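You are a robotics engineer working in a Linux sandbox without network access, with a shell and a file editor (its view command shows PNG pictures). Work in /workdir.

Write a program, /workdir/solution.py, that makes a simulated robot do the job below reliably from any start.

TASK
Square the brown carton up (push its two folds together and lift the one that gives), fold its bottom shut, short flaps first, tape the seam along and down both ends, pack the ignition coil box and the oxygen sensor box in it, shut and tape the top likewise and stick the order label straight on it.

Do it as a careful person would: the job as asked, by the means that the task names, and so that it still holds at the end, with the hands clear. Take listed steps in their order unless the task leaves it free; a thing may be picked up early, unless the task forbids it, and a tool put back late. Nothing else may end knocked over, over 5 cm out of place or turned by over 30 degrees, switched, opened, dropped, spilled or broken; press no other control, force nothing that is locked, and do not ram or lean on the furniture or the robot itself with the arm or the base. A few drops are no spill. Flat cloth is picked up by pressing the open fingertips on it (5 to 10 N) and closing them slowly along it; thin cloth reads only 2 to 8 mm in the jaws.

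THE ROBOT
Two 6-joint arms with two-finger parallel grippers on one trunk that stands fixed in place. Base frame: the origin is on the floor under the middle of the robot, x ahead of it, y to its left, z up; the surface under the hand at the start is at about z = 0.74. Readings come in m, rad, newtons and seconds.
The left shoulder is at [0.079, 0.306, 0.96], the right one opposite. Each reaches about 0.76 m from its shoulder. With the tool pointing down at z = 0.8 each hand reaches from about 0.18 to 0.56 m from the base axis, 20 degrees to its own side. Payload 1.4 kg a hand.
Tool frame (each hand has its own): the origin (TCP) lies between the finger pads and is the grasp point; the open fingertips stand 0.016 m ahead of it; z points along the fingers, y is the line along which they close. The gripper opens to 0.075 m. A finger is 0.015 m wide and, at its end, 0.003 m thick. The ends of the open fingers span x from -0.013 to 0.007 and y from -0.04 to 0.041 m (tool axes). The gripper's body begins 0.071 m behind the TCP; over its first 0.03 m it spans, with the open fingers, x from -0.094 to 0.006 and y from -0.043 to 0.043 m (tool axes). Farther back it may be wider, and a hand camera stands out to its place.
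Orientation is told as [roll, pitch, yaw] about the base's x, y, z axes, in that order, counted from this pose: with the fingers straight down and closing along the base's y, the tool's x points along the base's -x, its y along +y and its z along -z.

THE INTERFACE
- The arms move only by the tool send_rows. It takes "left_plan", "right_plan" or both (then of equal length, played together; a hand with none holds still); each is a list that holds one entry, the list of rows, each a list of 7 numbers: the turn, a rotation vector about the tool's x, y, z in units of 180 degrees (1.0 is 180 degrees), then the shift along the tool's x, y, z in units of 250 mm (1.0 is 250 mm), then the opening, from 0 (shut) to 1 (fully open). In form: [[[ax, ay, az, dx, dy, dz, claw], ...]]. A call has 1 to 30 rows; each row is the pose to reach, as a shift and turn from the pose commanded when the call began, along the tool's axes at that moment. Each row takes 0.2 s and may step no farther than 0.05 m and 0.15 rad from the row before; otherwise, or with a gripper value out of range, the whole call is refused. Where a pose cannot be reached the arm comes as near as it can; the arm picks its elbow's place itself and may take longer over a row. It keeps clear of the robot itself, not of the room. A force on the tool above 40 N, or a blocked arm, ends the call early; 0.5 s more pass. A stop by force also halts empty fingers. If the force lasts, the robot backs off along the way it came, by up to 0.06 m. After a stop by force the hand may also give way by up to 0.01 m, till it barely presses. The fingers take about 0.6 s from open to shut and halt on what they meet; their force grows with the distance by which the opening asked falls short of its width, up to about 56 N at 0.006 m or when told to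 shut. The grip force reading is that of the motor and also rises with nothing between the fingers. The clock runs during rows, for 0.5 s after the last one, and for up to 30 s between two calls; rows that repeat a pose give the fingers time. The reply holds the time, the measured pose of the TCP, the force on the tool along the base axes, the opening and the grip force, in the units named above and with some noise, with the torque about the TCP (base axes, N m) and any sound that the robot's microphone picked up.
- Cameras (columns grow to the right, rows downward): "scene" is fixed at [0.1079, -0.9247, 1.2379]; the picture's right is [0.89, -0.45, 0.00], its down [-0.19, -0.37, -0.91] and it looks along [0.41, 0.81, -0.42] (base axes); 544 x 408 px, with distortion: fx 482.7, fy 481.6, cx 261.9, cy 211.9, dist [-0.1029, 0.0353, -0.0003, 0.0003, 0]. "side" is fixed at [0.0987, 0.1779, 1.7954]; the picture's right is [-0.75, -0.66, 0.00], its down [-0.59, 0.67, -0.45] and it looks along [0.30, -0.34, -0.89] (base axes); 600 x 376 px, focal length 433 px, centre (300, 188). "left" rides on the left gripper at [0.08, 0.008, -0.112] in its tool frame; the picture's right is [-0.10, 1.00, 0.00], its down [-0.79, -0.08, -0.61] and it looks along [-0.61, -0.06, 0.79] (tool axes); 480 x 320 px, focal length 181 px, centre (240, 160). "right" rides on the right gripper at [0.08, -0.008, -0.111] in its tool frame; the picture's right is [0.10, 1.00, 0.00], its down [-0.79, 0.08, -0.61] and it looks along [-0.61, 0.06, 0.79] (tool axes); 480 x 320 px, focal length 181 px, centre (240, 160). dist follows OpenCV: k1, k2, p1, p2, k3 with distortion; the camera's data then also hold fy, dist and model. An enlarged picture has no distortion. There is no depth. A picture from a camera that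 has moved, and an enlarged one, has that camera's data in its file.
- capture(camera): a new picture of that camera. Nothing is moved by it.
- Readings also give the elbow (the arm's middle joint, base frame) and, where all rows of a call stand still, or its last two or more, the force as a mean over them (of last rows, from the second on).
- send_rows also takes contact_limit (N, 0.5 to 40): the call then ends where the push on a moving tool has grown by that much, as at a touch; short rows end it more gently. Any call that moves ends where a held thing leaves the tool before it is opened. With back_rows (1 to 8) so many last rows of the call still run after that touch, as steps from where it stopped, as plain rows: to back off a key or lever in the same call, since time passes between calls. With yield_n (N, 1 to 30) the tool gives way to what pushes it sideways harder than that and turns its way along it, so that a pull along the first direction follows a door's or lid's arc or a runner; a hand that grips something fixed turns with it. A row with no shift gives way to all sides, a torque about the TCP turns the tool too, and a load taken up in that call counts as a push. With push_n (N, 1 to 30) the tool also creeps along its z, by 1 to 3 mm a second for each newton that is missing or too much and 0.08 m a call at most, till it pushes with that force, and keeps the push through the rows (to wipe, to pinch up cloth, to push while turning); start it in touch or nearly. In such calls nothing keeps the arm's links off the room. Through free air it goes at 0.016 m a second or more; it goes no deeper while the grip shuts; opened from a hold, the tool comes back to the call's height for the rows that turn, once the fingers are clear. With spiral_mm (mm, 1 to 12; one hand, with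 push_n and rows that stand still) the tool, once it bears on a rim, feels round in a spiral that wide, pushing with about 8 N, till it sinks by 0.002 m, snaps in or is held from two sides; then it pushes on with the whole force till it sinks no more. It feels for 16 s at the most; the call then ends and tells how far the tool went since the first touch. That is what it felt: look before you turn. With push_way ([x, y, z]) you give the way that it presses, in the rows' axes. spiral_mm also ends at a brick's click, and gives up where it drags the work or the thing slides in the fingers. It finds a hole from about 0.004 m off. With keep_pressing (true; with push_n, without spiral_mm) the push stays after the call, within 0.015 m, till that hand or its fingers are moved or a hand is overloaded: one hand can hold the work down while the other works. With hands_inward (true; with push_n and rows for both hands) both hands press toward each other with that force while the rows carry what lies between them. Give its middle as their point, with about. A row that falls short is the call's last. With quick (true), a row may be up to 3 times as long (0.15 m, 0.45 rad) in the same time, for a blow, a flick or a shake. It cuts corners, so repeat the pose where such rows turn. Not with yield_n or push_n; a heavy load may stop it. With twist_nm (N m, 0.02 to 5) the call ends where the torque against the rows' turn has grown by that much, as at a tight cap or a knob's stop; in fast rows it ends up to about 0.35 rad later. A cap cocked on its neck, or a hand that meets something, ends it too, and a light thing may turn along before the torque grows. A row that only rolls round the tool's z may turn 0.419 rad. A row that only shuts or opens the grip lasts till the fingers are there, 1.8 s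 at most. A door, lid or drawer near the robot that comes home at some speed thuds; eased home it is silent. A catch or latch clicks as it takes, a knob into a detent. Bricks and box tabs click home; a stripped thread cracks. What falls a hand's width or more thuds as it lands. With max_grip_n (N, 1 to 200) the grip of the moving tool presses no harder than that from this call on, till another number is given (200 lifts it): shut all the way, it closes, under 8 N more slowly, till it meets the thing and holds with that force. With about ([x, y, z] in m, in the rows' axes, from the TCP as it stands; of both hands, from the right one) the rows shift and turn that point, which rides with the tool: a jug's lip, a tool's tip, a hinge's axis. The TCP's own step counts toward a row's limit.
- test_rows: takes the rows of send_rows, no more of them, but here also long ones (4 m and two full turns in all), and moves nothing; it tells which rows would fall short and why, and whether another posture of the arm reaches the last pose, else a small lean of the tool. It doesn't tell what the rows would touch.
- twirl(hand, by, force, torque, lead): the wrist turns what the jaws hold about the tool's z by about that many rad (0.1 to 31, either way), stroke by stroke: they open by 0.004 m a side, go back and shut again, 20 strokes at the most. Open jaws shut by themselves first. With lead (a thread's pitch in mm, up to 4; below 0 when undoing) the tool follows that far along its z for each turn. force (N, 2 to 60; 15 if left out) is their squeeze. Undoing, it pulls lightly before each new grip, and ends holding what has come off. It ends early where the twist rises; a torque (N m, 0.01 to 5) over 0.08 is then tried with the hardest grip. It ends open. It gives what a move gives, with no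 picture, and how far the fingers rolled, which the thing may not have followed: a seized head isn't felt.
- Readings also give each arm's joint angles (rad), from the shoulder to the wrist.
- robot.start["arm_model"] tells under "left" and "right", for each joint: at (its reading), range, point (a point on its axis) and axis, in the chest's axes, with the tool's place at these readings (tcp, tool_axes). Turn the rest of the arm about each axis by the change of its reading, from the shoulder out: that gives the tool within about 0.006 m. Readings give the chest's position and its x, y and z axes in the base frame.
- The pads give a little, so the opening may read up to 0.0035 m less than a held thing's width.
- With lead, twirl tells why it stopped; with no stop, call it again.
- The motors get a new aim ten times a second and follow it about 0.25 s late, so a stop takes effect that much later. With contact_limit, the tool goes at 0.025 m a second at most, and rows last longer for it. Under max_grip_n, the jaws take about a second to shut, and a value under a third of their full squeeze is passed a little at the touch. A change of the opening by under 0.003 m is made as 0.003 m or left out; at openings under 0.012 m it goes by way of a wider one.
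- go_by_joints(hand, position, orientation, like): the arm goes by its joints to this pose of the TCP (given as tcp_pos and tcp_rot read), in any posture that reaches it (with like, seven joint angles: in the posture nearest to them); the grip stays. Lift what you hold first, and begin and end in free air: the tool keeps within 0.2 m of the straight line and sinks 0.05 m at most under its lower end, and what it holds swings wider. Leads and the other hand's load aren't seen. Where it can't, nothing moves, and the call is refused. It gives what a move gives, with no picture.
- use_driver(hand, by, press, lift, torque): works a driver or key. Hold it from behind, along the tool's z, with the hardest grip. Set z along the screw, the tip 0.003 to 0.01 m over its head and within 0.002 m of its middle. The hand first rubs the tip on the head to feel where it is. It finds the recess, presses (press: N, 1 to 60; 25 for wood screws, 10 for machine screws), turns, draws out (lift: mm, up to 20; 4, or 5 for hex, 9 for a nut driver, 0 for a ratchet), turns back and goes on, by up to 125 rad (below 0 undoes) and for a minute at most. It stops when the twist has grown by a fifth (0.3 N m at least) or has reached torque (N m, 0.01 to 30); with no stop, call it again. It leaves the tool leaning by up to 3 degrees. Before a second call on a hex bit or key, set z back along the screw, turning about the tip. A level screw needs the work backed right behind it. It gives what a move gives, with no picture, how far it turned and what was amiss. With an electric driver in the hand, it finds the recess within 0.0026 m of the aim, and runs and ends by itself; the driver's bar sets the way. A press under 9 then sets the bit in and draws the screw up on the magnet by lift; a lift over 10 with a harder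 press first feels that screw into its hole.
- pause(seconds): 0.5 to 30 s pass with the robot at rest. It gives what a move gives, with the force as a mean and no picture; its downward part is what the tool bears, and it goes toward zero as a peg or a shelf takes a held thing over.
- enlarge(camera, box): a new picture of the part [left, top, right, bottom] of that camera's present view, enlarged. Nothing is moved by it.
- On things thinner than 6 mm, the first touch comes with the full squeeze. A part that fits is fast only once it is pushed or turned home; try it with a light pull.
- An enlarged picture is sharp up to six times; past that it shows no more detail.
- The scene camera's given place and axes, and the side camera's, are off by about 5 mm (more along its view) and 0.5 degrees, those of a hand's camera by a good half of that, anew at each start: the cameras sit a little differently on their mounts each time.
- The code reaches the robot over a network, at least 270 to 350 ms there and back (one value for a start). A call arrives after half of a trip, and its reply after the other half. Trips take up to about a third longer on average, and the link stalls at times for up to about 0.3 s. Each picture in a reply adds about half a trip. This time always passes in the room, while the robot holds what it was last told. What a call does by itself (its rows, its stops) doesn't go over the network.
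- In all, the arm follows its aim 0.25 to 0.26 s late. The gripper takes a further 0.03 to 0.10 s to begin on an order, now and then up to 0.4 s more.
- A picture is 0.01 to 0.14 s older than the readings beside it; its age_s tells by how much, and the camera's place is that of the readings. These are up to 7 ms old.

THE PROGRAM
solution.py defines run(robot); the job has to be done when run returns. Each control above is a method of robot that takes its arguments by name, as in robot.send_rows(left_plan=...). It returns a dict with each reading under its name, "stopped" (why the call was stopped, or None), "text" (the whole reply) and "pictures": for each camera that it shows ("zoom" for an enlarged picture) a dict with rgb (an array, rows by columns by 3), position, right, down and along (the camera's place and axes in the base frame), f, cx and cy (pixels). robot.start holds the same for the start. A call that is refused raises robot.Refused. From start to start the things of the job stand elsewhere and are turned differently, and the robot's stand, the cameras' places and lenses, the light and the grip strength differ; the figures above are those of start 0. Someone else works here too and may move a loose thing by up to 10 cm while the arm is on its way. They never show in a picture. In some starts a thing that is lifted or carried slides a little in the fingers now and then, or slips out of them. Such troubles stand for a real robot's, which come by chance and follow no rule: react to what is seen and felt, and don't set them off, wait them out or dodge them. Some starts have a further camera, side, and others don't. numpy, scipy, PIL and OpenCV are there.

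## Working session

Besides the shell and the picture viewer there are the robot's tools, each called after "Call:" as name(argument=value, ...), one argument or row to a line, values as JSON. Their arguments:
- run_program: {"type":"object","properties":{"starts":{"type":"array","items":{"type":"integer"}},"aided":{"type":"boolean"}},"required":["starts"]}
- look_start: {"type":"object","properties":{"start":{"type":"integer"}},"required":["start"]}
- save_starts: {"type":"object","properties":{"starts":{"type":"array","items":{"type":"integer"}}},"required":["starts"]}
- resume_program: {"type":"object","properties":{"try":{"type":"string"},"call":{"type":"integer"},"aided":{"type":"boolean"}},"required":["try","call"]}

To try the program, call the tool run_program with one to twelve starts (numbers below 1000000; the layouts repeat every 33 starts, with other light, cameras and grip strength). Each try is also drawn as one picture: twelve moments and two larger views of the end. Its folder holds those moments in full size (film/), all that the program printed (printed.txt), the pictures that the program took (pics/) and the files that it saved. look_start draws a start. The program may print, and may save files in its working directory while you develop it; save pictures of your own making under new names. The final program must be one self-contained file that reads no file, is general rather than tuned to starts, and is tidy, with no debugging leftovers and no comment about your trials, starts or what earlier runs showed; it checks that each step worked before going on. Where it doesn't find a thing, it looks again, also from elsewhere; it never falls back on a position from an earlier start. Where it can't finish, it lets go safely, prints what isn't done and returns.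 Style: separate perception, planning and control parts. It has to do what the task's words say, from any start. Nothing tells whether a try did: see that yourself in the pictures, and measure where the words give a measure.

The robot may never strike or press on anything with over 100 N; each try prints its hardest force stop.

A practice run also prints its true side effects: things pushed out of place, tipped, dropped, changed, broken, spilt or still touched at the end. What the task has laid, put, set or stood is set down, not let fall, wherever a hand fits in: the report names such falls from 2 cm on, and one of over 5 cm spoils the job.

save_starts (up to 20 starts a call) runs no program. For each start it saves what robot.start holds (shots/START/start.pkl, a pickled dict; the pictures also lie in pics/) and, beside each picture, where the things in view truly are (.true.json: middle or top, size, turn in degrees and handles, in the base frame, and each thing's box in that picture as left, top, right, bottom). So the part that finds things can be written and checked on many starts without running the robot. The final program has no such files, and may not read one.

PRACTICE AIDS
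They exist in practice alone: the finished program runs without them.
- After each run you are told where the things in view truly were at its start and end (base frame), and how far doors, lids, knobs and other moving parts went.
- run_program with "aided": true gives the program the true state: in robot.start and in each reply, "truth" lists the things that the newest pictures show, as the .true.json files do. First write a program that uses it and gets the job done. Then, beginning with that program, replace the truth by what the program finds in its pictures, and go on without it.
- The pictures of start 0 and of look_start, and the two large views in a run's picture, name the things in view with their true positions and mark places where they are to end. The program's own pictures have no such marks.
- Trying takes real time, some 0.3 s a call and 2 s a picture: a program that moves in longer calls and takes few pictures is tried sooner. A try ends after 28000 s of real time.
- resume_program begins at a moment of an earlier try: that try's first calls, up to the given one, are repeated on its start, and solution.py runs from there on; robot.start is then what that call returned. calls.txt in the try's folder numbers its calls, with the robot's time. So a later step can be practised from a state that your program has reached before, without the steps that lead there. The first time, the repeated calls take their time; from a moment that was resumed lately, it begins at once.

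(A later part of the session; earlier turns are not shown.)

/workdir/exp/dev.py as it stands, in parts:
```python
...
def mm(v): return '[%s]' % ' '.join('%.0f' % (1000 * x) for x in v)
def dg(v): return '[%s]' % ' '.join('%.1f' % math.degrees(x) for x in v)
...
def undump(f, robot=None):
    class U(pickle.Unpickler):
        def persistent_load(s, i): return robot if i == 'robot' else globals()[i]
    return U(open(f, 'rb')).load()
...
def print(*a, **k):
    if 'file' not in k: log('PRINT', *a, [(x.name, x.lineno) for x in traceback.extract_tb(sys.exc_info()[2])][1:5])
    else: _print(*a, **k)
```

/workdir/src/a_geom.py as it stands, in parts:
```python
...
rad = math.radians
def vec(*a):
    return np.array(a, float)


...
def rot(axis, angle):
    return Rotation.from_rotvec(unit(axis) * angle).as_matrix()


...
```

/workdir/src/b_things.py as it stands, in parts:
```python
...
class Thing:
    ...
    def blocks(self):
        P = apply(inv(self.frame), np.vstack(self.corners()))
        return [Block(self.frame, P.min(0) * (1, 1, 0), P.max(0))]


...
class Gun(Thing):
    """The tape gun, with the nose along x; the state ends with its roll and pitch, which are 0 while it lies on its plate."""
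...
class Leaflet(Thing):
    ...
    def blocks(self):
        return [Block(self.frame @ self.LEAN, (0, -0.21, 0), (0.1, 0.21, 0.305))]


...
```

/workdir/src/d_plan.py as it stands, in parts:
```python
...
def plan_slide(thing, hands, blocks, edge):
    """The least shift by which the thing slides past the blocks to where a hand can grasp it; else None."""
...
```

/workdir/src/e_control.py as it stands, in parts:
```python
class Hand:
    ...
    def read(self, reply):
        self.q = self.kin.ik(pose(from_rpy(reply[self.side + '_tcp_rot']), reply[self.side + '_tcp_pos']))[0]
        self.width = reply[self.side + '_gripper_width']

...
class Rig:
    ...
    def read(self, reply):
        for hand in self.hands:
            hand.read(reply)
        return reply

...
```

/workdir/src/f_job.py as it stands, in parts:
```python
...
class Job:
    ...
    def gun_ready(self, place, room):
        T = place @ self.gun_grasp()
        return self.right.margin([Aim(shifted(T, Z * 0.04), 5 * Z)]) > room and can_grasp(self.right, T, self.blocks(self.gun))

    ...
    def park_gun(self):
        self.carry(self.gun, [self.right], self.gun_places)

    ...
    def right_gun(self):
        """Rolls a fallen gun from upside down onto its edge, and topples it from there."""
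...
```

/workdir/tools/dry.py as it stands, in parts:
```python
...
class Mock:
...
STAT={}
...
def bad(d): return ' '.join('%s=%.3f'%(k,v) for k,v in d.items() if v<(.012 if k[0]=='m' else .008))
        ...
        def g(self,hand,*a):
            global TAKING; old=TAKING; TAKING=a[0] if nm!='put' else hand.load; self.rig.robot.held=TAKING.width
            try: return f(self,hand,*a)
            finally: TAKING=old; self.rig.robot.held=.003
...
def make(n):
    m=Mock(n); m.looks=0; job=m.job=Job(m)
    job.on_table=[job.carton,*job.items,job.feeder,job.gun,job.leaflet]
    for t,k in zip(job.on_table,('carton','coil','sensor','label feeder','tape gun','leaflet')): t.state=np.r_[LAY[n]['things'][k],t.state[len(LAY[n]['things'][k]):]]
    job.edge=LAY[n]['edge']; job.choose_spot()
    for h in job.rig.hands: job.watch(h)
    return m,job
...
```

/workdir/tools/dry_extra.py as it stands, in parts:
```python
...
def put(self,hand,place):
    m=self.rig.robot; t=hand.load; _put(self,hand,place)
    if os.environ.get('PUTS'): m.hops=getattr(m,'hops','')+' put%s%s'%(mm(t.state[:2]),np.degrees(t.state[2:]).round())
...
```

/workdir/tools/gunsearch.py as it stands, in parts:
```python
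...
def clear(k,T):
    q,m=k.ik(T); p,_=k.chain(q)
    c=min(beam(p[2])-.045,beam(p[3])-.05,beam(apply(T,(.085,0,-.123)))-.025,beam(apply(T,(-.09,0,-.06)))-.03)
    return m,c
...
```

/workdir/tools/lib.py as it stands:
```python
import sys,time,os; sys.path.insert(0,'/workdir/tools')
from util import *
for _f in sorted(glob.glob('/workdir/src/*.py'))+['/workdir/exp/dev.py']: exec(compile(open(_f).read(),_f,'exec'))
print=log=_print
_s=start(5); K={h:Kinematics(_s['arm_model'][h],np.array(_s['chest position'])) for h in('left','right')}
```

```bash
cd /workdir && cat src/e_control.py && grep -n "class Gun" -A62 src/b_things.py && grep -n "^def dragging" -A48 src/d_strokes.py
```

```text
class Hand:
    """One arm: its readings, its last order, and the order that an aim calls for."""
    STIFFNESS = vec(80, 80, 80, 10, 10, 10)
    FRICTION = np.radians((0.18, 0.6, 0.38, 0.3, 0.32, 0.26))

    def __init__(self, side, start, calibration):
        self.side, self.calibration = side, calibration
        self.kin = Kinematics(start['arm_model'][side], vec(*start['chest position']))
        self.load, self.grasp, self.idle = None, None, True
        self.lag = np.zeros(6)
        self.read(start)
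        self.ordered = self.wanted = self.q
        self.aim = Aim(self.pose, width=self.width)

    def read(self, reply):
        self.q = self.kin.ik(pose(from_rpy(reply[self.side + '_tcp_rot']), reply[self.side + '_tcp_pos']))[0]
        self.width = reply[self.side + '_gripper_width']

    @property
    def torque(self):
        """What bends the joints: the arm's weight, and whatever holds the motors back from their order."""
        return self.kin.weight(self.q) - self.STIFFNESS * (self.ordered - self.lag - self.q)

    @property
    def pose(self):
        true = self.q + self.calibration.joint_errors(self.side, self.torque)
        return shifted(self.kin.fk(true), self.calibration.base_error(self.side))

    def point(self, at=TIP):
        return apply(self.pose, at)

    def balls(self):
        balls = hand_balls(max(self.width, self.aim.width))
        return np.vstack([balls, moved_balls(inv(self.grasp), self.load.balls)]) if self.load else balls

    def posture(self, aim):
        """The readings that go with an aim, the order that brings them about, and its distances from the limits."""
        T = shifted(aim.T, -self.calibration.base_error(self.side))
        q = self.kin.ik(T)[0]
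        wrench = aim.wrench
        if self.load:
            wrench = wrench + Aim(aim.T, Z * self.load.weight * aim.bears, apply(inv(self.grasp), self.load.middle)).wrench
        effort = wrench @ self.kin.jacobian(q)
        reading = q - self.calibration.joint_errors(self.side, self.kin.weight(q) - effort)
        order = reading + effort / self.STIFFNESS
        return reading, order, np.minimum(self.kin.margins(order), self.kin.margins(q) + 0.1) - 10 * gap(self.kin.fk(q), T)[0]

    def margin(self, aims):
        return min(self.posture(aim)[2].min() for aim in aims)


class Rig:
    """Turns aims into rows."""

    def __init__(self, robot, calibration):
        self.robot = robot
        self.hands = self.left, self.right = [Hand(side, robot.start, calibration) for side in ('left', 'right')]

    def read(self, reply):
        for hand in self.hands:
            hand.read(reply)
        return reply

    def other(self, hand):
        return self.left if hand is self.right else self.right

    def pause(self, seconds):
        self.read(self.robot.pause(seconds=seconds))

    def relax(self, hand):
        """Orders the arm to where it is, so that its order is known."""
        q, T = hand.q, hand.kin.fk(hand.q)
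        with contextlib.suppress(self.robot.Refused):
            self.read(self.robot.go_by_joints(hand=hand.side, position=T[:3, 3].tolist(), orientation=to_rpy(T[:3, :3]).tolist(),
                                              like=np.insert(q, 2, 0).tolist()))
            hand.ordered = q
        hand.wanted, hand.lag = hand.q, np.zeros(6)
        hand.aim = Aim(hand.pose, width=hand.aim.width, bears=0)

    def send(self, orders, **options):
        """orders: for each hand, up to 30 rows of six joint angles and the opening."""
        plans = {}
        for hand, rows in orders.items():
            steps = [inv(hand.kin.fk(hand.ordered)) @ hand.kin.fk(row[:6]) for row in rows]
            plans[hand.side + '_plan'] = [[np.r_[rotvec(D[:3, :3]) / math.pi, D[:3, 3] / 0.25, np.clip(row[6] / OPEN, 0, 1)].tolist()
                                           for D, row in zip(steps, rows)]]
        try:
            reply = self.read(self.robot.send_rows(**plans, **options))
        except self.robot.Refused as refusal:
            reply = {'stopped': str(refusal)}
        for hand, rows in orders.items():
            hand.ordered, hand.aim.width = rows[-1, :6], rows[-1, 6]
        if reply['stopped'] or 'approached as far as' in reply['text']:
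            short = not all(near(hand.kin.fk(hand.q), hand.kin.fk(hand.ordered), 0.03, 10) for hand in orders)
            for hand in orders:
                hand.ordered = hand.q if reply['stopped'] else hand.ordered
                self.relax(hand)
            if reply['stopped'] or short:
                raise Setback(reply['stopped'] or 'an arm fell short of its aim')

    def play(self, plans, **options):
        """plans: for each hand, equally many aims; rows are put in between where the steps are too long."""
        orders, sizes = {}, []
        for hand, aims in plans.items():
            rows, hand.idle = [np.r_[hand.ordered, hand.aim.width]], False
            for aim in aims:
                wanted, order, margins = hand.posture(aim)
                if margins.min() < -0.2:
                    raise Setback('a pose is out of the %s hand\'s reach' % hand.side)
                hand.lag, hand.wanted = np.clip(hand.lag + 2 * (wanted - hand.wanted), -hand.FRICTION, hand.FRICTION), wanted
                rows.append(np.r_[np.clip(order + hand.lag, *(hand.kin.range + (0.01, -0.01)).T), aim.width])
            poses = [hand.kin.fk(row[:6]) for row in rows]
            sizes.append([max(np.divide(gap(A, B), (0.047, 0.14))) for A, B in zip(poses, poses[1:])])
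            orders[hand] = np.array(rows)
        ticks = np.r_[0, np.cumsum(np.floor(np.max(sizes, 0)) + 1)]
        for part in np.array_split(np.arange(ticks[-1]) + 1, math.ceil(ticks[-1] / 30)):
            self.send({hand: np.column_stack([np.interp(part, ticks, c) for c in rows.T]) for hand, rows in orders.items()}, **options)
        for hand, aims in plans.items():
            hand.aim = aims[-1]

    def move(self, goals, step=0.008, rest=0, **options):
        """goals: for each hand, equally many aims that the hands pass together, at about step metres a row."""
        plans = {hand: [hand.aim] for hand in goals}
        for aims in zip(*goals.values()):
            count = 1
            for hand, aim in zip(goals, aims):
                last = plans[hand][-1]
                shift, turn = gap(*(hand.kin.fk(hand.posture(a)[1]) for a in (last, aim)))
                count = max(count, round(shift / step), round(turn / (0.05 + 2.5 * step)))
            for hand, aim in zip(goals, aims):
                plans[hand] += [plans[hand][-1].towards(aim, (k + 1) / count) for k in range(count)]
        self.play({hand: plan[1:] + plan[-1:] * rest for hand, plan in plans.items()}, **options)

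    def slacken(self):
        goals = {hand: [Aim(hand.pose)] for hand in self.hands if not hand.idle}
        if goals:
            self.move(goals)

    def grip(self, hand, width, squeeze=200):
        aim = hand.aim.towards(hand.aim, 1)
        aim.width = width
        self.play({hand: [aim] * (4 if squeeze == 200 else 8)}, max_grip_n=squeeze)

    def travel(self, hand, goal, blocks):
        """Goes round the blocks and the other arm to a goal in free air."""
        if goal.width is not None and not hand.load:
            hand.aim.width = goal.width
        goal = goal.but(width=hand.aim.width)
        other = self.other(hand)
        kin, balls, still = hand.kin, hand.balls(), arm_balls(other.kin, other.kin.ik(other.pose)[0][None], other.balls())
        way = route(kin, kin.ik(hand.aim.T)[0], kin.ik(goal.T)[0], lambda Q: clearance(kin, Q, balls, blocks, still))
        aims = [Aim(kin.fk(q), width=hand.aim.width) for q in paced(kin, way)]
        self.play({hand: aims + [goal] * 2})
135:class Gun(Thing):
136-    """The tape gun, with the nose along x; the state ends with its roll and pitch, which are 0 while it lies on its plate."""
137-    ROLL, ROLLER, HANDLE = vec(0.035, 0.0075, 0.029), vec(0.141, -0.051, 0.029), vec(-0.055, -0.0192, 0.029)
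138-    BALLS = np.array([(*ROLL, 0.06), (0.1, -0.02, 0.029, 0.04), (0.138, -0.045, 0.029, 0.033)]
139-                     + [(x, -0.0192, 0.029, 0.023) for x in (-0.06, -0.1, -0.14)])
140-    STANCES = FLAT, ON_TAIL, ON_NOSE, UPSIDE_DOWN = np.radians(((0, 0), (-90, -22), (-90, 48), (-180, -4)))
141-    yaws, width, weight, squeeze, middle = range(-180, 180, 15), 0.022, 4.7, 200, vec(0.02, 0, 0.029)
142-
143-    def __init__(self):
144-        core, roll = disc(self.ROLL, 0.038, (0.003, 0.055), 'red'), disc(self.ROLL, 0.055, (0.005, 0.053), 'brown')
145-        handle = slab((-0.156, -0.026), (-0.0297, -0.0087), (0.0125, 0.0455), 'red')
146-        plate = Prism([(-0.038, -0.033), (0.141, -0.052), (0.146, -0.046), (0.068, 0.024), (-0.038, 0.024)], 0, 0.002, 'grey')
147-        super().__init__('tape gun', [core, roll, handle, plate], [0] * 5)
148-
149-    def rolled(self, stance):
150-        R = rot(Y, stance[1]) @ rot(X, stance[0])
151-        return pose(R, vec(*self.ROLL[:2], np.abs(R[1]) @ (0, 0.029, 0.055)) - R @ self.ROLL)
152-
153-    def poses(self, state):
154-        return [flat_pose(*state[:3]) @ self.rolled(state[3:])] * len(self.parts)
155-
156-    def put(self, T):
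157-        """Moves the frame to T, where the gun settles in the nearest stance."""
158-        body = T @ self.rolled(self.state[3:])
159-        place = flat_pose(*(apply(body, self.ROLL) - rot(Z, yaw_of(body)) @ self.ROLL)[:2], yaw_of(body))
160-        self.state = np.r_[place[:2, 3], yaw_of(place), min(self.STANCES, key=lambda stance: gap(place @ self.rolled(stance), body)[1])]
161-
162-    def spread(self, shift, turn):
163-        return [shift, shift, turn, 0, turn * (self.quarter_turns == 1)]
164-
165-    def shapes(self):
166-        return [self.state] if self.home is None else [np.r_[self.state[:3], stance] for stance in self.STANCES]
167-
168-    def patch(self):
169-        return self.corners()[2 if self.quarter_turns else 0]
170-
171-    def agrees(self, found, sought):
172-        return super().agrees(found, sought) and found[2] >= 0.35 * sought[2]
173-
174-    def grasp(self, point, lean, turned):
175-        """None where a finger's back or the camera would meet the roll or the plate."""
176-        if (lean < -10 * self.quarter_turns if turned else lean > -30):
177-            return grasp_at(point, lean, turned)
178-
179-    @property
180-    def quarter_turns(self):
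181-        """0 on its plate, 1 on the edge of its roll, 2 upside down."""
182-        return round(abs(self.state[3]) / (math.pi / 2))
183-
184-    @property
185-    def handle(self):
186-        return apply(self.rolled(self.state[3:]), self.HANDLE - vec(0.008, 0, 0.0025) * self.quarter_turns)
187-
188-    @property
189-    def ends(self):
190-        return [self.handle - 0.075 * X]
191-
192-    @property
193-    def tops(self):
194-        return [apply(self.rolled(self.state[3:]), self.ROLL) * (1, 1, 2) - 0.002 * Z]
195-
196-    @property
197-    def balls(self):
7:def dragging(hand, start, goal, spot, weight=0.0):
8-    """A fingertip presses on a spot of a thing and leads it from the start to the goal."""
9-    def at(F, height, force=NONE):
10-        point = apply(F, spot) + Z * height
11-        out = unit((point - hand.kin.base) * (1, 1, 0))
12-        return eased(hand, touch(np.eye(4), tool_axes(out * 0.15 - Z, -out), point, force, width=0))
13-    press, pull = 7 + 0.4 * weight, 3 + 0.4 * weight
14-    frames = [blend(start, goal, s) for s in np.linspace(0, 1, 7)]
15-    ways = [unit(apply(B, spot) - apply(A, spot) + 0.002 * Z) * (1, 1, 0) for A, B in zip(frames, frames[1:])]
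16-    return ([at(start, 0.04), at(start, 0.004), at(start, 0, -press * Z)]
17-            + [at(F, 0, pull * way - press * Z) for F, way in zip(frames[1:], ways)] + [at(goal, 0), at(goal, 0.05)])
18-
19-
20-def hooking(hand, thing, end, camera):
21-    """The shut fingers go behind one end of the thing and draw it toward the shoulder."""
22-    far, axes = -np.sign(apply(inv(thing.frame), hand.kin.base)[1]), tool_axes(-Z, X * camera)
23-    return [eased(hand, touch(thing.frame, axes, end + (0, far * (thing.width / 2 + y), z), at=NONE, width=0), NONE)
24-            for y, z in ((0.012, 0.09), (0.012, 0.03), (0.012, 0), (-0.06, 0), (-0.045, 0.07))]
25-
26-
27-class Squaring:
28-    """The left fingertip stops the left fold, while the right fold is pushed against it and lifted in the right jaws' notch."""
29-    END, LEFT_TIP, RIGHT_TIP = (LENGTH + WIDTH) / 2, TIP - 0.003 * Y, TIP + 0.007 * Y
30-
31-    def __init__(self, frame):
32-        self.left_frame = self.right_frame = frame
33-
34-    @staticmethod
35-    def axes(lean, forward):
36-        return rot(Y, -rad(forward)) @ rot(X, rad(lean)) @ DOWN
37-
38-    def left(self, push, lean=30, out=0.0, up=0.0):
39-        return touch(self.left_frame, self.axes(-lean, 5), vec(0, self.END + out, 0.003 + up),
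40-                     vec(0, -push, 0 if up else -5), self.LEFT_TIP, width=0)
41-
42-    def right(self, angle, push, lift, lean=45, out=0.0, up=0.0):
43-        turn = rot(X, -rad(angle))
44-        return touch(self.right_frame, self.axes(lean, 3 + angle / 10), vec(0, WIDTH - self.END, 0.004 + up) - turn @ Y * (WIDTH + out),
45-                     turn @ (0, push, lift), self.RIGHT_TIP, width=0.008)
46-
47-    def meeting(self, angle, down):
48-        return ([self.left(0, out=0.015, up=0.012), self.left(0, out=0.015), self.left(2), self.left(7)],
49-                [self.right(angle, 0, 0, out=0.015, up=0.012), self.right(angle, 0, -down / 2, out=0.015),
50-                 self.right(angle, 2, -down / 2), self.right(angle, 7, -down)])
51-
52-    def feel(self, left, right, angle):
53-        """Takes the places of the folds from fingertips that touch them and the table."""
54-        self.left_frame = shifted(self.left_frame, left.point(self.LEFT_TIP) - apply(self.left(0).T, self.LEFT_TIP))
55-        self.right_frame = shifted(self.right_frame, right.point(self.RIGHT_TIP) - apply(self.right(angle, 0, 0).T, self.RIGHT_TIP))
```

```bash
cd /workdir && cat tools/drygun.py && sed -n 1,80p tools/dry.py && grep -h "left the tool\|slid in" runs/0{6,7}*/log.txt | cut -c1-150 | sed 's/row [0-9]*/row N/' | awk -F'[' '{print $1}' | sort | uniq -c | sort -rn | head -30
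```

```text
import sys; seeds=sys.argv[1:]; sys.argv=sys.argv[:1]; __name__='x'
exec(open('/workdir/tools/dry.py').read())
for seed in range(int(seeds[0]),int(seeds[1])):
    rng=np.random.default_rng(seed); n=seed%33; m,job=make(n); g=job.gun
    job.on_table=[t for t in job.on_table if t not in job.items]
    job.carton.stance=1; job.carton.state=vec(job.spot[0],-.105,rad(52),1.57,.8,1.57,.8,1.57)
    while True:
        g.state=vec(rng.uniform(.38,.66),rng.uniform(-.72,-.3),rng.uniform(-3.14,3.14),*Gun.STANCES[[3,1,2,0,1,0][seed%6]])
        if all((b.distance(apply(g.frame,g.balls[:,:3]))-g.balls[:,3]).min()>0 for b in job.blocks(g)): break
    s='%d %s %s '%(seed,mm(g.state[:2]),dg(g.state[2:])); STAT.clear(); t0=time.time()
    try: job.right_gun(); job.gun_ready(g.frame,.03) or job.park_gun()
    except Setback as e: s+='FAIL %s %s'%(e,[(x.name,x.lineno) for x in traceback.extract_tb(e.__traceback__)][1:4])
    print(s,getattr(m,'hops',''),m.calls,bad(STAT),'%.0fs'%(time.time()-t0),flush=True)
"""kinematic dry run of the job on the saved layouts: dry.py [-v] [-from k] STARTS"""
exec(open('/workdir/tools/lib.py').read())
import traceback
LAY=pickle.load(open('/workdir/tools/layouts.pkl','rb'))
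LAY[0]['things']['tape gun']=vec(.587,-.612,0); LAY[15]['things']['tape gun']=vec(.533,-.565,-.1)
class Mock:
    class Refused(Exception): pass
    def __init__(s,n):
        s.start=start(n); s.t=0; s.calls=0
        s.T={h:pose(from_rpy(s.start[h+'_tcp_rot']),s.start[h+'_tcp_pos']) for h in K}
    def rep(s):
        s.calls+=1; r=dict(stopped=None,text='')
        for h in s.job.rig.hands:
            T=h.kin.fk(h.wanted); r[h.side+'_tcp_pos']=T[:3,3]; r[h.side+'_tcp_rot']=to_rpy(T[:3,:3]); r[h.side+'_gripper_width']=max(s.w.get(h.side,.075),s.held)
        return r
    w={}; held=.003
    def send_rows(s,**k):
        for h in K:
            if h+'_plan' in k:
                rows=k[h+'_plan'][0]; T0=s.T[h]; assert len(rows)<=30
                for r in rows:
                    T=T0@pose(from_rotvec(np.array(r[:3])*np.pi),np.array(r[3:6])*.25); d,a=gap(T,s.T[h]); assert d<=0.05 and a<=0.15,(d,a); s.T[h]=T; s.w[h]=r[6]*.075
        s.t+=.2*len(rows)+.9; return s.rep()
    def go_by_joints(s,**k): return s.rep()
    def pause(s,seconds): s.t+=seconds; return s.rep()
STAT={}
def note(k,v): STAT[k]=min(STAT.get(k,9),v)
_play=Rig.play
def play(self,plans,**o):
    job=self.robot.job; n=len(next(iter(plans.values()))); B={}; mine={}
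    for h in self.hands:
        Q=np.array([h.kin.ik(a.T)[0] for a in plans.get(h,[h.aim]*n)]); B[h]=arm_balls(h.kin,Q,h.balls())
        if h in plans:
            c=h.side[0]; M=[h.posture(a) for a in plans[h]]; mine['m'+c]=min(m[2].min() for m in M)
            bl=job.blocks(job.carton,*([TAKING] if TAKING else []))
            if bl: mine['obst'+c]=min((b.distance(B[h][0])-B[h][1]).min() for b in bl)
            mine['body'+c]=clearance(h.kin,np.array([m[1] for m in M]),hand_balls(h.width),[],floor=0).min()
            mine['cam'+c]=(B[h][0][:,[*range(8),31,32,35],2]-B[h][1][[*range(8),31,32,35]]).min()-TABLE
            if sys._getframe(1).f_code.co_name=='travel' and job.on_table and n>8: mine['cart'+c]=(job.carton.blocks()[0].distance(B[h][0])-B[h][1])[2:-4].min()
    (P,a),(S,b)=B.values(); mine['arms']=(np.linalg.norm(P[:,:,None]-S[:,None],axis=3)-a[:,None]-b).min()
    for k,v in mine.items(): note(k,v)
    if VERB and bad(mine):
        f=[x for x in traceback.extract_stack() if 'f_job' in x.filename and x.name not in('go','travel')][-1]; print('       line',f.lineno,f.line[:70],bad(mine))
    return _play(self,plans,**o)
Rig.play=play
def bad(d): return ' '.join('%s=%.3f'%(k,v) for k,v in d.items() if v<(.012 if k[0]=='m' else .008))
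TAKING=None
for nm in ('take','put','seize'):
    def wrapf(f,nm=nm):
        def g(self,hand,*a):
            global TAKING; old=TAKING; TAKING=a[0] if nm!='put' else hand.load; self.rig.robot.held=TAKING.width
            try: return f(self,hand,*a)
            finally: TAKING=old; self.rig.robot.held=.003
        return g
    setattr(Job,nm,wrapf(getattr(Job,nm)))
def see(self,*a,**k): self.rig.robot.looks+=1
Job.see=see
if os.path.exists('/workdir/tools/dry_extra.py'): exec(open('/workdir/tools/dry_extra.py').read())
def make(n):
    m=Mock(n); m.looks=0; job=m.job=Job(m)
    job.on_table=[job.carton,*job.items,job.feeder,job.gun,job.leaflet]
    for t,k in zip(job.on_table,('carton','coil','sensor','label feeder','tape gun','leaflet')): t.state=np.r_[LAY[n]['things'][k],t.state[len(LAY[n]['things'][k]):]]
    job.edge=LAY[n]['edge']; job.choose_spot()
    for h in job.rig.hands: job.watch(h)
    return m,job
args=sys.argv[1:]; VERB='-v' in args; args=[a for a in args if a!='-v']; upto=99
if args and args[0]=='-to': upto=int(args[1]); args=args[2:]
if __name__=='__main__':
  for n in map(int,args):
    t0=time.time(); m,job=make(n); out=[]
    for i,(name,f,*a) in list(enumerate(job.steps()))[1:upto+1]:
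        STAT.clear(); t1=time.time()
        try:
            for k in range(3):
                try: f(*a); break
                except Setback as e:
                    if 'lay where' not in str(e) or k==2: raise
                    out.append('HOOK '+str(e)[4:12])
        except Setback as e:
            x=[x for x in traceback.extract_tb(e.__traceback__) if 'f_job' in x.filename and x.name not in('go','travel')][-1]
     41    TEXT send_rows 
      9 PRINT Trying to tape the bottom: stopped in row N (right hand): the held thing left the tool; the commanded pose is now the measured one 
      7 PRINT Trying to tape the top: stopped in row N (right hand): the held thing left the tool; the commanded pose is now the measured one 
      7 PRINT Trying to pack the second box: stopped in row N (left hand): the held thing left the tool; the commanded pose is now the measured one 
      5 PRINT Trying to pack the first box: stopped in row N (right hand): the held thing left the tool; the commanded pose is now the measured one 
      3 PRINT Trying to put the gun back: stopped in row N (right hand): the held thing left the tool; the commanded pose is now the measured one 
      3 PRINT Trying to make room: stopped in row N (left hand): the held thing left the tool; the commanded pose is now the measured one 
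      2 PRINT Trying to pack the first box: stopped in row N (left hand): the held thing left the tool; the commanded pose is now the measured one 
      2 PRINT Trying to lay the gun ready: stopped in row N (right hand): the held thing left the tool; the commanded pose is now the measured one 
      1 PRINT test stopped in row N (right hand): the held thing left the tool; the commanded pose is now the measured one
      1 PRINT Trying to withdraw: stopped in row N (right hand): the held thing left the tool; the commanded pose is now the measured one 
      1 PRINT Trying to tape: stopped in row N (right hand): the held thing left the tool; the commanded pose is now the measured one 
      1    TEXT go_by_joints 
```

```bash
cd /workdir && cat > tools/drygun2.py <<'E'
import sys; seeds=sys.argv[1:]; sys.argv=sys.argv[:1]; __name__='x'
exec(open('/workdir/tools/dry.py').read())
C=[(165,638,-470,120,0),(167,659,-352,118,0),(169,744,-308,85,0),(171,593,-238,-166,1),(173,655,-397,116,0),(176,625,-370,115,0),(182,632,-479,100,0),(188,651,-500,124,1),(188,690,-476,128,0)]
for n,x,y,yaw,s in C[int(seeds[0]):int(seeds[1])]:
  for flat in (0,1):
    m,job=make(n%33); g=job.gun
    job.on_table=[t for t in job.on_table if t not in job.items]
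    if flat: job.carton.put(job.flat_spot)
    else: job.carton.stance=1; job.carton.state=vec(job.spot[0],-.105,rad(52),1.57,.8,1.57,.8,1.57)
    g.state=vec(x/1e3,y/1e3,rad(yaw),*Gun.STANCES[s])
    t='%d flat=%d %s %s '%(n,flat,mm(g.state[:2]),dg(g.state[2:])); STAT.clear(); t0=time.time()
    try: job.right_gun(); job.gun_ready(g.frame,.03) or job.park_gun()
    except Setback as e: t+='FAIL %s %s'%(e,[(x.name,x.lineno) for x in traceback.extract_tb(e.__traceback__)][1:4])
    print(t,getattr(m,'hops',''),m.calls,bad(STAT),'%.0fs'%(time.time()-t0),'leaflet',mm(job.leaflet.state[:2]),'feeder',mm(job.feeder.state[:2]),flush=True)
E
export OMP_NUM_THREADS=1; (python3 tools/drygun2.py 0 5 > /tmp/a.txt 2>&1 &) ; python3 tools/drygun2.py 5 9; sleep 20; cat /tmp/a.txt; grep -h -A3 "tape the.*left the tool" runs/0{6,7}*/log.txt | grep -c . ; cat tools/dry_extra.py
```

```text
176 flat=0 [625 -370] [115.0 0.0 0.0]   STRO-tape 14  1s leaflet [598 -255] feeder [490 258]
176 flat=1 [625 -370] [115.0 0.0 0.0]   STRO-tape 14  1s leaflet [598 -255] feeder [490 258]
182 flat=0 [632 -479] [100.0 0.0 0.0]   STRO-tape 14  1s leaflet [757 -134] feeder [657 190]
182 flat=1 [632 -479] [100.0 0.0 0.0]   STRO-tape 14  1s leaflet [757 -134] feeder [657 190]
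188 flat=0 [651 -500] [124.0 -90.0 -22.0]   STRO-tape 18 obstr=-0.032 2s leaflet [801 -159] feeder [637 138]
188 flat=1 [651 -500] [124.0 -90.0 -22.0] FAIL the tape gun is hemmed in [('park_gun', 269), ('carry', 213), ('dn', 9)]  6 obstr=-0.032 1s leaflet [801 -159] feeder [637 138]
188 flat=0 [690 -476] [128.0 0.0 0.0]   STRO-tape 14  1s leaflet [801 -159] feeder [637 138]
188 flat=1 [690 -476] [128.0 0.0 0.0] FAIL the tape gun is hemmed in [('park_gun', 269), ('carry', 213), ('dn', 9)]  2  1s leaflet [801 -159] feeder [637 138]
165 flat=0 [638 -470] [120.0 0.0 0.0]   STRO-tape 14  1s leaflet [704 -286] feeder [647 11]
165 flat=1 [638 -470] [120.0 0.0 0.0] FAIL the tape gun is hemmed in [('park_gun', 269), ('carry', 213), ('dn', 9)]  2  1s leaflet [704 -286] feeder [647 11]
167 flat=0 [659 -352] [118.0 0.0 0.0]   STRO-tape 14  1s leaflet [731 -287] feeder [686 59]
167 flat=1 [659 -352] [118.0 0.0 0.0]   STRO-tape 14  1s leaflet [731 -287] feeder [686 59]
169 flat=0 [744 -308] [85.0 0.0 0.0]   STRO-tape 15  1s leaflet [735 -155] feeder [607 270]
169 flat=1 [744 -308] [85.0 0.0 0.0]   STRO-tape 16  1s leaflet [735 -155] feeder [607 270]
171 flat=0 [593 -238] [-166.0 -90.0 -22.0]   STRO-tape 18 obstr=-0.031 cartr=-0.014 3s leaflet [750 -200] feeder [618 226]
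171 flat=1 [593 -238] [-166.0 -90.0 -22.0]   STRO-tape 20 obstr=-0.031 1s leaflet [750 -200] feeder [618 226]
173 flat=0 [655 -397] [116.0 0.0 0.0]   STRO-tape 14  1s leaflet [745 -340] feeder [621 20]
173 flat=1 [655 -397] [116.0 0.0 0.0]   STRO-tape 14  1s leaflet [745 -340] feeder [621 20]
79
Job.see=lambda self,*a,**k:(see(self),[])[1]
tape_contrast=lambda *a:np.ones(3)
area_inside=lambda *a:1
Taping.feel=_feel
_dn=Job.draw_near
def dn(self,thing,hands):
    global TAKING; TAKING=thing; before=thing.state.copy(); last=[]; w=self.line_up
    self.line_up=lambda h,f,*a:(last.append((h,w(h,f,*a),f.__name__)),last[-1][1])[1]
    try: _dn(self,thing,hands)
    finally: del self.line_up; TAKING=None
    m=self.rig.robot; m.hops=getattr(m,'hops','')+(' '+last[-1][2][:4].upper()+'-' if last else ' DRAG-')+thing.name[:4]
    if last and last[-1][2][:4]=='hook':
        after=thing.state; thing.state=before; hand,aims,_=last[-1]; p,q=apply(inv(thing.frame),[aims[2].T[:3,3],aims[3].T[:3,3]]); piv=-p[0]*.45
        if abs(p[1]-q[1])<.03 or abs(p[0])<.02: thing.put(thing.frame@pose(np.eye(3),(q-p)*(1,1,0)*.87))
        else: thing.put(thing.frame@pose(rot(Z,math.atan(-np.sign(p[1])*.062/(p[0]-piv))),X*piv)@pose(np.eye(3),-X*piv))
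Job.draw_near=dn
Job.check_grasp=lambda *a:None
_put=Job.put
def put(self,hand,place):
    m=self.rig.robot; t=hand.load; _put(self,hand,place)
    if os.environ.get('PUTS'): m.hops=getattr(m,'hops','')+' put%s%s'%(mm(t.state[:2]),np.degrees(t.state[2:]).round())
Job.put=put
```

```bash
cd /workdir && ls runs/072_start176 | head -20; cat exp/dev.py | head -120; cat tools/lib.py
```

```text
calls.txt
film
film.png
joints.pkl
log.txt
m001.jpg
m001.pkl
m002.jpg
m002.pkl
m003.jpg
m003.pkl
m004.jpg
m004.pkl
m005.jpg
m005.pkl
m006.jpg
m006.pkl
m007.jpg
m007.pkl
m008.jpg


import os, time, pickle, json, traceback, io, sys
np.set_printoptions(precision=3, suppress=True, linewidth=200)
TRUTH = {}; DEV = dict(t=0, calls=0, look=0, seen=set())
def log(*a):
    with open('log.txt', 'a') as f: print(*a, file=f)
def mm(v): return '[%s]' % ' '.join('%.0f' % (1000 * x) for x in v)
def dg(v): return '[%s]' % ' '.join('%.1f' % math.degrees(x) for x in v)
def note_truth(r):
    t = r.get('truth')
    if t is None: return
    DEV['seen'] = set()
    for x in (t['things'] if isinstance(t, dict) else t): TRUTH[x['name']] = dict(x, when=DEV['t']); DEV['seen'].add(x['name'])
class Proxy:
    def __init__(s, robot):
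        s.robot, s.start, s.Refused = robot, robot.start, robot.Refused; note_truth(robot.start)
    def __getattr__(s, name):
        def call(**k):
            DEV['calls'] += 1
            if time.time() - BEGUN > LIMIT: raise RuntimeError('real time limit')
            try: r = getattr(s.robot, name)(**k)
            except s.Refused as e: log('   REFUSED', name, str(e)[:300]); raise
            DEV['t'] = r.get('time_s', DEV['t']); note_truth(r)
            if 'left_ft_force' in r: DEV['reply'] = {k: v for k, v in r.items() if k != 'pictures'}
            extra = [l for l in r['text'].split('\n') if l and not l.startswith(('left_', 'right_', 'chest', 'time_s', 'left joints', 'right joints', 'truth', 'stops so far'))]
            if extra and name not in ('capture', 'enlarge'): log('   TEXT', name, str(extra)[:330])
            return r
        return call
class _P(pickle.Pickler):
    def persistent_id(s, o):
        if isinstance(o, Proxy): return 'robot'
        if isinstance(o, type) and globals().get(o.__name__) is o and o.__module__ == Proxy.__module__: return o.__name__
    def reducer_override(s, o):
        if isinstance(o, Picture):
            d = {k: v for k, v in vars(o).items() if k not in ('rgb', 'light', 'warm', 'green', 'maps', 'free')}
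            return _Pic, (d, cv2.imencode('.jpg', o.rgb, [cv2.IMWRITE_JPEG_QUALITY, 96, cv2.IMWRITE_JPEG_SAMPLING_FACTOR, cv2.IMWRITE_JPEG_SAMPLING_FACTOR_444])[1], cv2.imencode('.png', (np.clip(o.free, 0, 9) * 1000).astype(np.uint16))[1])
        return NotImplemented
class _Pic:
    def __new__(cls, d, rgb, free):
        p = Picture(dict(rgb=cv2.imdecode(rgb, 1), right=X, down=Y, along=Z, position=Z, f=1, cx=0, cy=0), ''); vars(p).update(d)
        p.free = cv2.imdecode(free, -1).astype(np.float32) / 1000
        return p
def dump(o, f):
    with open(f, 'wb') as h: _P(h).dump(o)
def undump(f, robot=None):
    class U(pickle.Unpickler):
        def persistent_load(s, i): return robot if i == 'robot' else globals()[i]
    return U(open(f, 'rb')).load()
def overlay(p, things, scale=1.5):
    im = p.rgb[:, :, ::-1].copy(); im = cv2.resize(im, None, fx=scale, fy=scale, interpolation=cv2.INTER_CUBIC)
    e = Edges(p, [x for t in things for x in t.parts], [T for t in things for T in t.poses(t.state)])
    for u, o in zip(e.U, e.outline): cv2.circle(im, tuple(np.round(((u + .5) * scale - .5) * 16).astype(int)), 18, (0, 0, 255) if o else (255, 255, 0), -1, cv2.LINE_AA, 4)
    return im
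def fresh(n): return TRUTH.get(n) if n in TRUTH and DEV['t'] - TRUTH[n]['when'] < 3 else None
def flaps_truth(end=''):
    s = ''
    for n in ['left wall'] + ['%s %s flap' % (a, e) for e in ('bottom', 'top') for a in ('front', 'right', 'back', 'left')]:
        t = fresh('brown carton ' + n)
        if t and abs(t['now']) > 1.5 and (end in n or 'wall' in n): s += ' %s=%.0f' % (''.join(w[0] for w in n.split()[:2]), t['now'])
    return s
def true_roller(h):
    g, c = fresh('red tape gun'), TRUTH.get('brown carton')
    if not (g and c): return ''
    top = DEV['job'].carton.top; R = rot(Z, yaw_of(top) + wrap(rad(c['yaw'] + 90) - yaw_of(top), math.pi))
    mid = c['centre'] - R[:, 0] * 0.07675 * np.sign((c['centre'] - top[:3, 3]) @ R[:, 0]); mid[2] = top[2, 3]
    G = (h.pose @ inv(h.grasp))[:3, :3]; a, b = G @ unit((-0.093, -0.0192, 0)), unit(np.subtract(g['handles'][0], g['centre']))
    return ' R' + mm((g['centre'] + from_rotvec(np.cross(a, b)) @ G @ (Gun.ROLLER * (1, 1, 0)) - mid) @ R)
def versus(t):
    s = '%s %s %s' % (t.name.split()[-2 if 'box' in t.name else -1], mm(t.state[:2]), dg(t.state[2:]))
    if isinstance(t, Held):
        d = inv(t.hand.grasp) @ t.seat; s = 'HELD slip %s %s' % (mm(d[:3, 3]), dg(rotvec(d[:3, :3])))
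        if 'job' in DEV: s += ' roller %s%s' % (mm(apply(inv(DEV['job'].carton.top) @ t.poses(t.state)[0], Gun.ROLLER)), true_roller(t.hand))
    elif isinstance(t, Carton):
        P = t.poses(t.state); E = [min((T[:3, 3] - x['centre'] for T in P[:4]), key=np.linalg.norm) for x in map(fresh, ('brown carton', 'brown carton back wall', 'brown carton left wall', 'brown carton right wall')) if x]
        x = fresh('brown carton')
        if E: s += ' E%s' % mm(np.mean(E, 0))
        if x: s += ' %.0f t%s' % (wrap(math.degrees(t.state[2]) - x['yaw'] - 90, 180), x['tilt'])
        s += flaps_truth('top' if t.stance >= 2 else '')
    else:
        x = fresh({'tape gun': 'red tape gun'}.get(t.name, t.name))
        if x and t.name != 'leaflet': s += ' E%s %.0f t%s' % (mm(t.state[:2] - x['centre'][:2]), wrap(math.degrees(t.state[2]) - x['yaw'], 360 if isinstance(t, Gun) else 90), x['tilt'])
    return s
def hooks():
    _match, _fit, _play, _travel = Eyes.match, fit, Rig.play, Rig.travel
    def fit2(things, spreads, pictures, doubt):
        r = _fit(things, spreads, pictures, doubt); DEV['fits'].append((r, list(pictures), r[0] @ np.linalg.solve(doubt, r[0])))
        if len(DEV['fits']) == 1:
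            ims = [overlay(p, things) for p in pictures]; ims = [cv2.resize(im, (640, 427), interpolation=cv2.INTER_AREA) for im in ims]
            ims += [0 * ims[0]] * (-len(ims) % 3)
            cv2.imwrite('m%03d.jpg' % DEV['look'], np.vstack([np.hstack(ims[i:i + 3]) for i in range(0, len(ims), 3)]))
        return r
    globals()['fit'] = fit2
    def match(self, things, spreads, pictures, *a, **k):
        DEV['look'] += 1; DEV['fits'] = []; dump((things, spreads, pictures, self.calibration, dict(TRUTH)), 'm%03d.pkl' % DEV['look'])
        ok = _match(self, things, spreads, pictures, *a, **k)
        q = ' > '.join(' '.join('%s%d/%d' % (p.camera[:2], f, n) for p, f, n in zip(ps, *r[2].sum(1))) + ' x%.0f' % chi for r, ps, chi in DEV['fits'][:1] + DEV['fits'][1:][-1:])
        log('  m%d %s %s | %s' % (DEV['look'], 'ok' if ok else 'NO', ' ; '.join(versus(t) for t in things), q))
        return ok
    Eyes.match = match
    def play(self, plans, **o):
        try: return _play(self, plans, **o)
        finally:
            f = [x for x in traceback.extract_stack() if x.name not in ('go', 'travel', 'play', 'move', 'grip', 'line_up', 'pinch')][-1]
            s = '    . %.0f c%d %s:%d' % (DEV['t'], DEV['calls'], f.name, f.lineno)
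            for h in plans: s += ' |%s %s e%s F[%s] w%.1f' % (h.side[0], mm(h.point()), mm(h.point() - apply(h.aim.T, TIP)), ' '.join('%.0f' % v for v in DEV['reply'][h.side + '_ft_force']), h.width * 1000)
            if f.name == 'tape' and self.right in plans: s += true_roller(self.right)
            x = fresh('brown carton')
            log(s + (' C%s %.0f t%s' % (mm(x['centre']), x['yaw'], x['tilt']) if x else '') + flaps_truth('top' if DEV['job'].carton.stance >= 2 else ''))
    Rig.play = play
    _send = Rig.send
    def send(self, orders, **o):
        _send(self, orders, **o); names = [x.name for x in traceback.extract_stack()]
        with open('joints.pkl', 'ab') as f:
            for h, rows in orders.items():
                pickle.dump(dict(t=DEV['t'], side=h.side, names=names[-8:], rows=rows, q=h.q, wanted=h.wanted, lag=h.lag, trim=0 * h.lag, weight=h.kin.weight(h.q), load=h.load and h.load.name, F=DEV['reply'][h.side + '_ft_force'] + DEV['reply'][h.side + '_moment']), f)
    Rig.send = send
def run(robot):
    robot = Proxy(robot); hooks(); t0 = time.time(); first = 0
    if RESUME:
import sys,time,os; sys.path.insert(0,'/workdir/tools')
from util import *
for _f in sorted(glob.glob('/workdir/src/*.py'))+['/workdir/exp/dev.py']: exec(compile(open(_f).read(),_f,'exec'))
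print=log=_print
_s=start(5); K={h:Kinematics(_s['arm_model'][h],np.array(_s['chest position'])) for h in('left','right')}
```

```bash
cd /workdir && sed -n 120,175p exp/dev.py; ls runs/072_start176/*.pkl | tr '\n' ' '; cat > /tmp/h.py <<'E'
exec(open('/workdir/tools/lib.py').read())
for n,x,y,yaw,s in [(167,659,-352,118,0),(173,655,-397,116,0),(176,625,-370,115,0),(182,632,-479,100,0),(188,690,-476,128,0),(171,591,-186,-171,0)]:
    f=sorted(glob.glob('/workdir/runs/072_start%d/s0*.pkl'%n))[-1]; job=undump(f)
    if isinstance(job,tuple): job=[j for j in job if isinstance(j,Job)][0]
    g=job.gun; g.state=vec(x/1e3,y/1e3,rad(yaw),0,0); g.state[:2]-=(rot(Z,rad(yaw))@Gun.ROLL)[:2]
    t0=time.time(); r=plan_slide(g,[job.right],job.blocks(g),job.edge)
    print(n,r,'%.1f'%(time.time()-t0),[(t.name[:8],mm(t.state[:2]),dg(t.state[2:3])) for t in job.on_table])
E
python3 /tmp/h.py
```

```text
    if RESUME:
        global STOP
        c = [(undump('/workdir/runs/%s/s%02d.pkl' % r[:2], robot), r) for r in RESUME]
        (job, dev), r = min(c, key=lambda c: abs(c[0][1]['t'] - robot.start['time_s'])); DEV.update(dev); first, STOP = r[1:]
        if first <= 20: job.label = None
        job.rig.read(robot.start); [job.rig.relax(h) for h in job.rig.hands]
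    else: job = Job(robot)
    DEV['job'] = job
    for i, (name, f, *a) in list(enumerate(job.steps() + [('end', None)]))[first:]:
        dump((job, {k: DEV[k] for k in ('calls', 'look', 't')}), 's%02d.pkl' % i)
        log('STEP %d %s t=%.0f call=%d real=%.0f' % (i, name, DEV['t'], DEV['calls'], time.time() - t0))
        try:
            if i >= STOP or not f: extra(job); break
            if not RETRY: f(*a)
            elif not job.attempt(name, f, *a): log('GAVE UP'); break
        except Exception as e:
            log('FAILED', repr(e), [(x.name, x.lineno) for x in traceback.extract_tb(e.__traceback__)][1:]); break
RESUME, STOP, RETRY = None, 99, False
def extra(job): pass
_tc, _ai = tape_contrast, area_inside
def tape_contrast(carton, pictures):
    c = _tc(carton, pictures); log('  TAPE', ' '.join('%.0f' % (100 * v) for v in c))
    return c if STRICT else c * 0 + 1
def area_inside(item, carton, pictures):
    a = _ai(item, carton, pictures); log('  INSIDE %s %.2f' % (item.name, a))
    return a if STRICT else 1
_feel = Taping.feel
def _f(self, hand, axis): log('  FEEL', mm(self.miss(hand))); _feel(self, hand, axis)
Taping.feel = _f
STRICT, BEGUN, LIMIT = True, time.time(), 2900
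_print = print
def print(*a, **k):
    if 'file' not in k: log('PRINT', *a, [(x.name, x.lineno) for x in traceback.extract_tb(sys.exc_info()[2])][1:5])
    else: _print(*a, **k)
runs/072_start176/joints.pkl runs/072_start176/m001.pkl runs/072_start176/m002.pkl runs/072_start176/m003.pkl runs/072_start176/m004.pkl runs/072_start176/m005.pkl runs/072_start176/m006.pkl runs/072_start176/m007.pkl runs/072_start176/m008.pkl runs/072_start176/m009.pkl runs/072_start176/m010.pkl runs/072_start176/m011.pkl runs/072_start176/m012.pkl runs/072_start176/m013.pkl runs/072_start176/m014.pkl runs/072_start176/m015.pkl runs/072_start176/m016.pkl runs/072_start176/m017.pkl runs/072_start176/m018.pkl runs/072_start176/m019.pkl runs/072_start176/m020.pkl runs/072_start176/m021.pkl runs/072_start176/m022.pkl runs/072_start176/m023.pkl runs/072_start176/m024.pkl runs/072_start176/m025.pkl runs/072_start176/m026.pkl runs/072_start176/m027.pkl runs/072_start176/m028.pkl runs/072_start176/m029.pkl runs/072_start176/m030.pkl runs/072_start176/m031.pkl runs/072_start176/m032.pkl runs/072_start176/m033.pkl runs/072_start176/m034.pkl runs/072_start176/m035.pkl runs/072_start176/m036.pkl runs/072_start176/m037.pkl runs/072_start176/m038.pkl runs/072_start176/m039.pkl runs/072_start176/m040.pkl runs/072_start176/m041.pkl runs/072_start176/m042.pkl runs/072_start176/m043.pkl runs/072_start176/m044.pkl runs/072_start176/m045.pkl runs/072_start176/m046.pkl runs/072_start176/m047.pkl runs/072_start176/m048.pkl runs/072_start176/m049.pkl runs/072_start176/m050.pkl runs/072_start176/m051.pkl runs/072_start176/m052.pkl runs/072_start176/m053.pkl runs/072_start176/m054.pkl runs/072_start176/m055.pkl runs/072_start176/m056.pkl runs/072_start176/m057.pkl runs/072_start176/m058.pkl runs/072_start176/m059.pkl runs/072_start176/m060.pkl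 runs/072_start176/s00.pkl runs/072_start176/s01.pkl runs/072_start176/s02.pkl runs/072_start176/s03.pkl runs/072_start176/s04.pkl 167 [-0.22 -0.2   0.  ] 0.2 [('carton', '[421 -192]', '[1.4]'), ('ignition', '[381 181]', '[-90.5]'), ('oxygen s', '[492 158]', '[51.3]'), ('order la', '[674 62]', '[-23.0]'), ('tape gun', '[682 -379]', '[118.0]'), ('leaflet', '[724 -284]', '[-2.6]')]
173 [-0.22 -0.16  0.  ] 0.2 [('carton', '[421 -202]', '[0.5]'), ('ignition', '[415 139]', '[-15.1]'), ('oxygen s', '[557 158]', '[-44.4]'), ('order la', '[618 21]', '[-39.9]'), ('tape gun', '[677 -425]', '[116.0]'), ('leaflet', '[741 -335]', '[-6.6]')]
176 [-0.18 -0.18  0.  ] 0.1 [('carton', '[413 -201]', '[-1.2]'), ('ignition', '[265 211]', '[-94.8]'), ('oxygen s', '[358 204]', '[-93.4]'), ('order la', '[478 256]', '[9.1]'), ('tape gun', '[647 -399]', '[115.0]'), ('leaflet', '[588 -251]', '[11.3]')]
182 [-0.2  -0.08  0.  ] 0.3 [('carton', '[431 -204]', '[1.9]'), ('ignition', '[477 141]', '[15.3]'), ('oxygen s', '[661 -2]', '[44.3]'), ('order la', '[648 190]', '[-21.1]'), ('tape gun', '[645 -512]', '[100.0]'), ('leaflet', '[756 -136]', '[-10.9]')]
188 None 0.8 [('carton', '[439 -194]', '[0.5]'), ('ignition', '[455 142]', '[-15.4]'), ('oxygen s', '[451 253]', '[19.9]'), ('order la', '[634 137]', '[13.8]'), ('tape gun', '[717 -499]', '[128.0]'), ('leaflet', '[788 -169]', '[2.4]')]
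171 None 0.2 [('carton', '[415 -198]', '[-1.1]'), ('ignition', '[441 213]', '[29.5]'), ('oxygen s', '[646 95]', '[26.0]'), ('order la', '[609 224]', '[-3.2]'), ('tape gun', '[624 -173]', '[-171.0]'), ('leaflet', '[745 -181]', '[-7.9]')]
```

```bash
cd /workdir && grep -A16 "FALLEN" runs/072_start176/log.txt | cut -c1-230; grep -A14 "FALLEN" runs/072_start173/log.txt | cut -c1-230
```

```text
   FALLEN GUN [625 -370 769] 115.0 0 [680 -447 769] 0.0
    . 98 c47 slacken:1630 |r [551 -446 965] e[-0 -0 -0] F[-2 2 -0] w49.8 C[421 -121 742] -93 t0
    . 99 c48 let_go:1772 |r [550 -448 967] e[-1 -2 2] F[0 -0 0] w49.8 C[421 -121 742] -93 t0
    . 101 c49 let_go:1773 |r [551 -446 967] e[-0 -0 2] F[-1 0 0] w69.9 C[421 -121 742] -93 t0
    . 104 c50 let_go:1774 |r [507 -465 1013] e[0 -1 -3] F[0 0 -1] w69.9 C[421 -121 742] -93 t0 lw=2
    . 108 c51 watch:1713 |r [333 -288 1024] e[0 0 0] F[1 -0 0] w74.7 C[421 -121 742] -93 t0 lw=2
    . 113 c54 look_round:1757 |l [314 173 1055] e[0 -0 1] F[2 -0 0] w75.0 C[421 -121 742] -93 t0 lw=2
    . 116 c55 look_round:1757 |r [319 -426 1048] e[-1 -0 -2] F[-1 1 -1] w74.7 C[421 -121 742] -93 t0 lw=2
    . 120 c60 look_round:1757 |l [358 -11 1056] e[-1 -0 -1] F[-0 -0 0] w75.0 C[421 -121 742] -93 t0 lw=2
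    . 122 c61 look_round:1757 |r [372 -444 1034] e[-0 -1 0] F[-0 0 0] w74.7 C[421 -121 742] -93 t0 lw=2
  m12 ok carton [411 -197] [-2.6 2.3 -0.0 0.0 -0.0 -0.0] E[-7 -1 0] 0 t0 lw=2 | sc86/86 ri71/74 le88/90 si101/103 sc86/86 ri47/49 le93/96 si85/87 x2
  m13 ok coil [265 212] [-94.6] E[-10 -4] 0 t0 | sc17/21 ri0/0 le0/0 si25/25 sc17/21 ri6/6 le0/0 si10/10 x0
  m14 ok sensor [358 205] [-93.3] E[-9 -3] 1 t0 | sc16/16 ri0/0 le13/13 si12/12 sc16/16 ri11/11 le0/0 si0/0 x0
  m15 ok label [478 256] [9.1] E[-12 -2] 0 t0 | sc24/24 ri0/0 le24/24 si0/0 sc24/24 ri12/12 le0/0 si19/19 x2
  m16 NO gun [390 -610] [24.2 -0.0 0.0] E[-235 -240] -91 t0 | sc0/0 ri0/56 le0/14 si0/16 sc0/0 ri0/4 le0/25 si0/11 x1
  m17 ok gun [617 -366] [115.8 0.0 -0.0] E[-8 4] 1 t0 | sc73/82 ri42/54 le18/20 si56/61 sc72/82 ri52/59 le9/17 si55/61 x2
  m18 ok leaflet [629 -250] [19.7] | sc54/93 ri39/53 le28/49 si85/105 sc49/93 ri29/49 le44/64 si69/89 x2
   FALLEN GUN [655 -397 769] 116.0 0 [711 -474 769] 0.0
    . 156 c77 slacken:1630 |r [582 -444 963] e[-0 -0 -0] F[-0 0 -0] w49.7 C[416 -126 742] -88 t0 lw=2
    . 158 c78 let_go:1772 |r [581 -445 963] e[-1 -1 -0] F[-1 1 -0] w49.7 C[416 -126 742] -88 t0 lw=2
    . 159 c79 let_go:1773 |r [581 -445 963] e[-1 -1 0] F[-1 1 -1] w69.8 C[416 -126 742] -88 t0 lw=2
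    . 162 c80 let_go:1774 |r [539 -464 1011] e[-0 -0 -4] F[-0 0 -2] w69.8 C[416 -126 742] -88 t0 lw=2
    . 166 c81 watch:1713 |r [332 -288 1025] e[-0 0 1] F[0 -1 0] w74.9 C[416 -126 742] -88 t0 lw=2
    . 171 c84 look_round:1757 |l [315 174 1056] e[1 1 1] F[1 -0 0] w74.9 C[416 -126 742] -88 t0 lw=2
    . 174 c85 look_round:1757 |r [320 -427 1047] e[0 -1 -3] F[-1 2 -0] w74.9 C[416 -126 742] -88 t0 lw=2
    . 178 c90 look_round:1757 |l [355 19 1058] e[-0 -0 -3] F[-2 2 -2] w74.9 C[416 -126 742] -88 t0 lw=2
    . 180 c91 look_round:1757 |r [372 -444 1033] e[-0 0 -2] F[-1 2 -1] w74.9 C[416 -126 742] -88 t0 lw=2
  m16 ok carton [417 -200] [1.9 2.5 0.0 0.0 0.0 -0.0] E[-1 1 1] -0 t0 lw=2 | sc66/66 ri73/73 le89/89 si74/74 sc66/66 ri57/57 le100/100 si64/64 x2
  m17 ok coil [416 140] [-15.3] E[-0 -0] -0 t0 | sc14/24 ri5/7 le27/27 si18/18 sc12/24 ri14/18 le7/7 si5/5 x1
  m18 ok sensor [556 155] [-44.3] E[-1 -0] 1 t0 | sc13/20 ri7/12 le14/18 si16/16 sc13/20 ri8/12 le10/13 si16/16 x2
  m19 ok label [619 20] [-40.0] E[-2 0] 1 t0 | sc20/20 ri14/14 le20/20 si24/24 sc20/20 ri15/15 le26/26 si24/24 x1
  m20 NO gun [452 -648] [24.7 -0.0 0.0] | sc0/71 ri0/66 le0/16 si0/41 sc0/71 ri0/29 le0/24 si0/18 x0
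```

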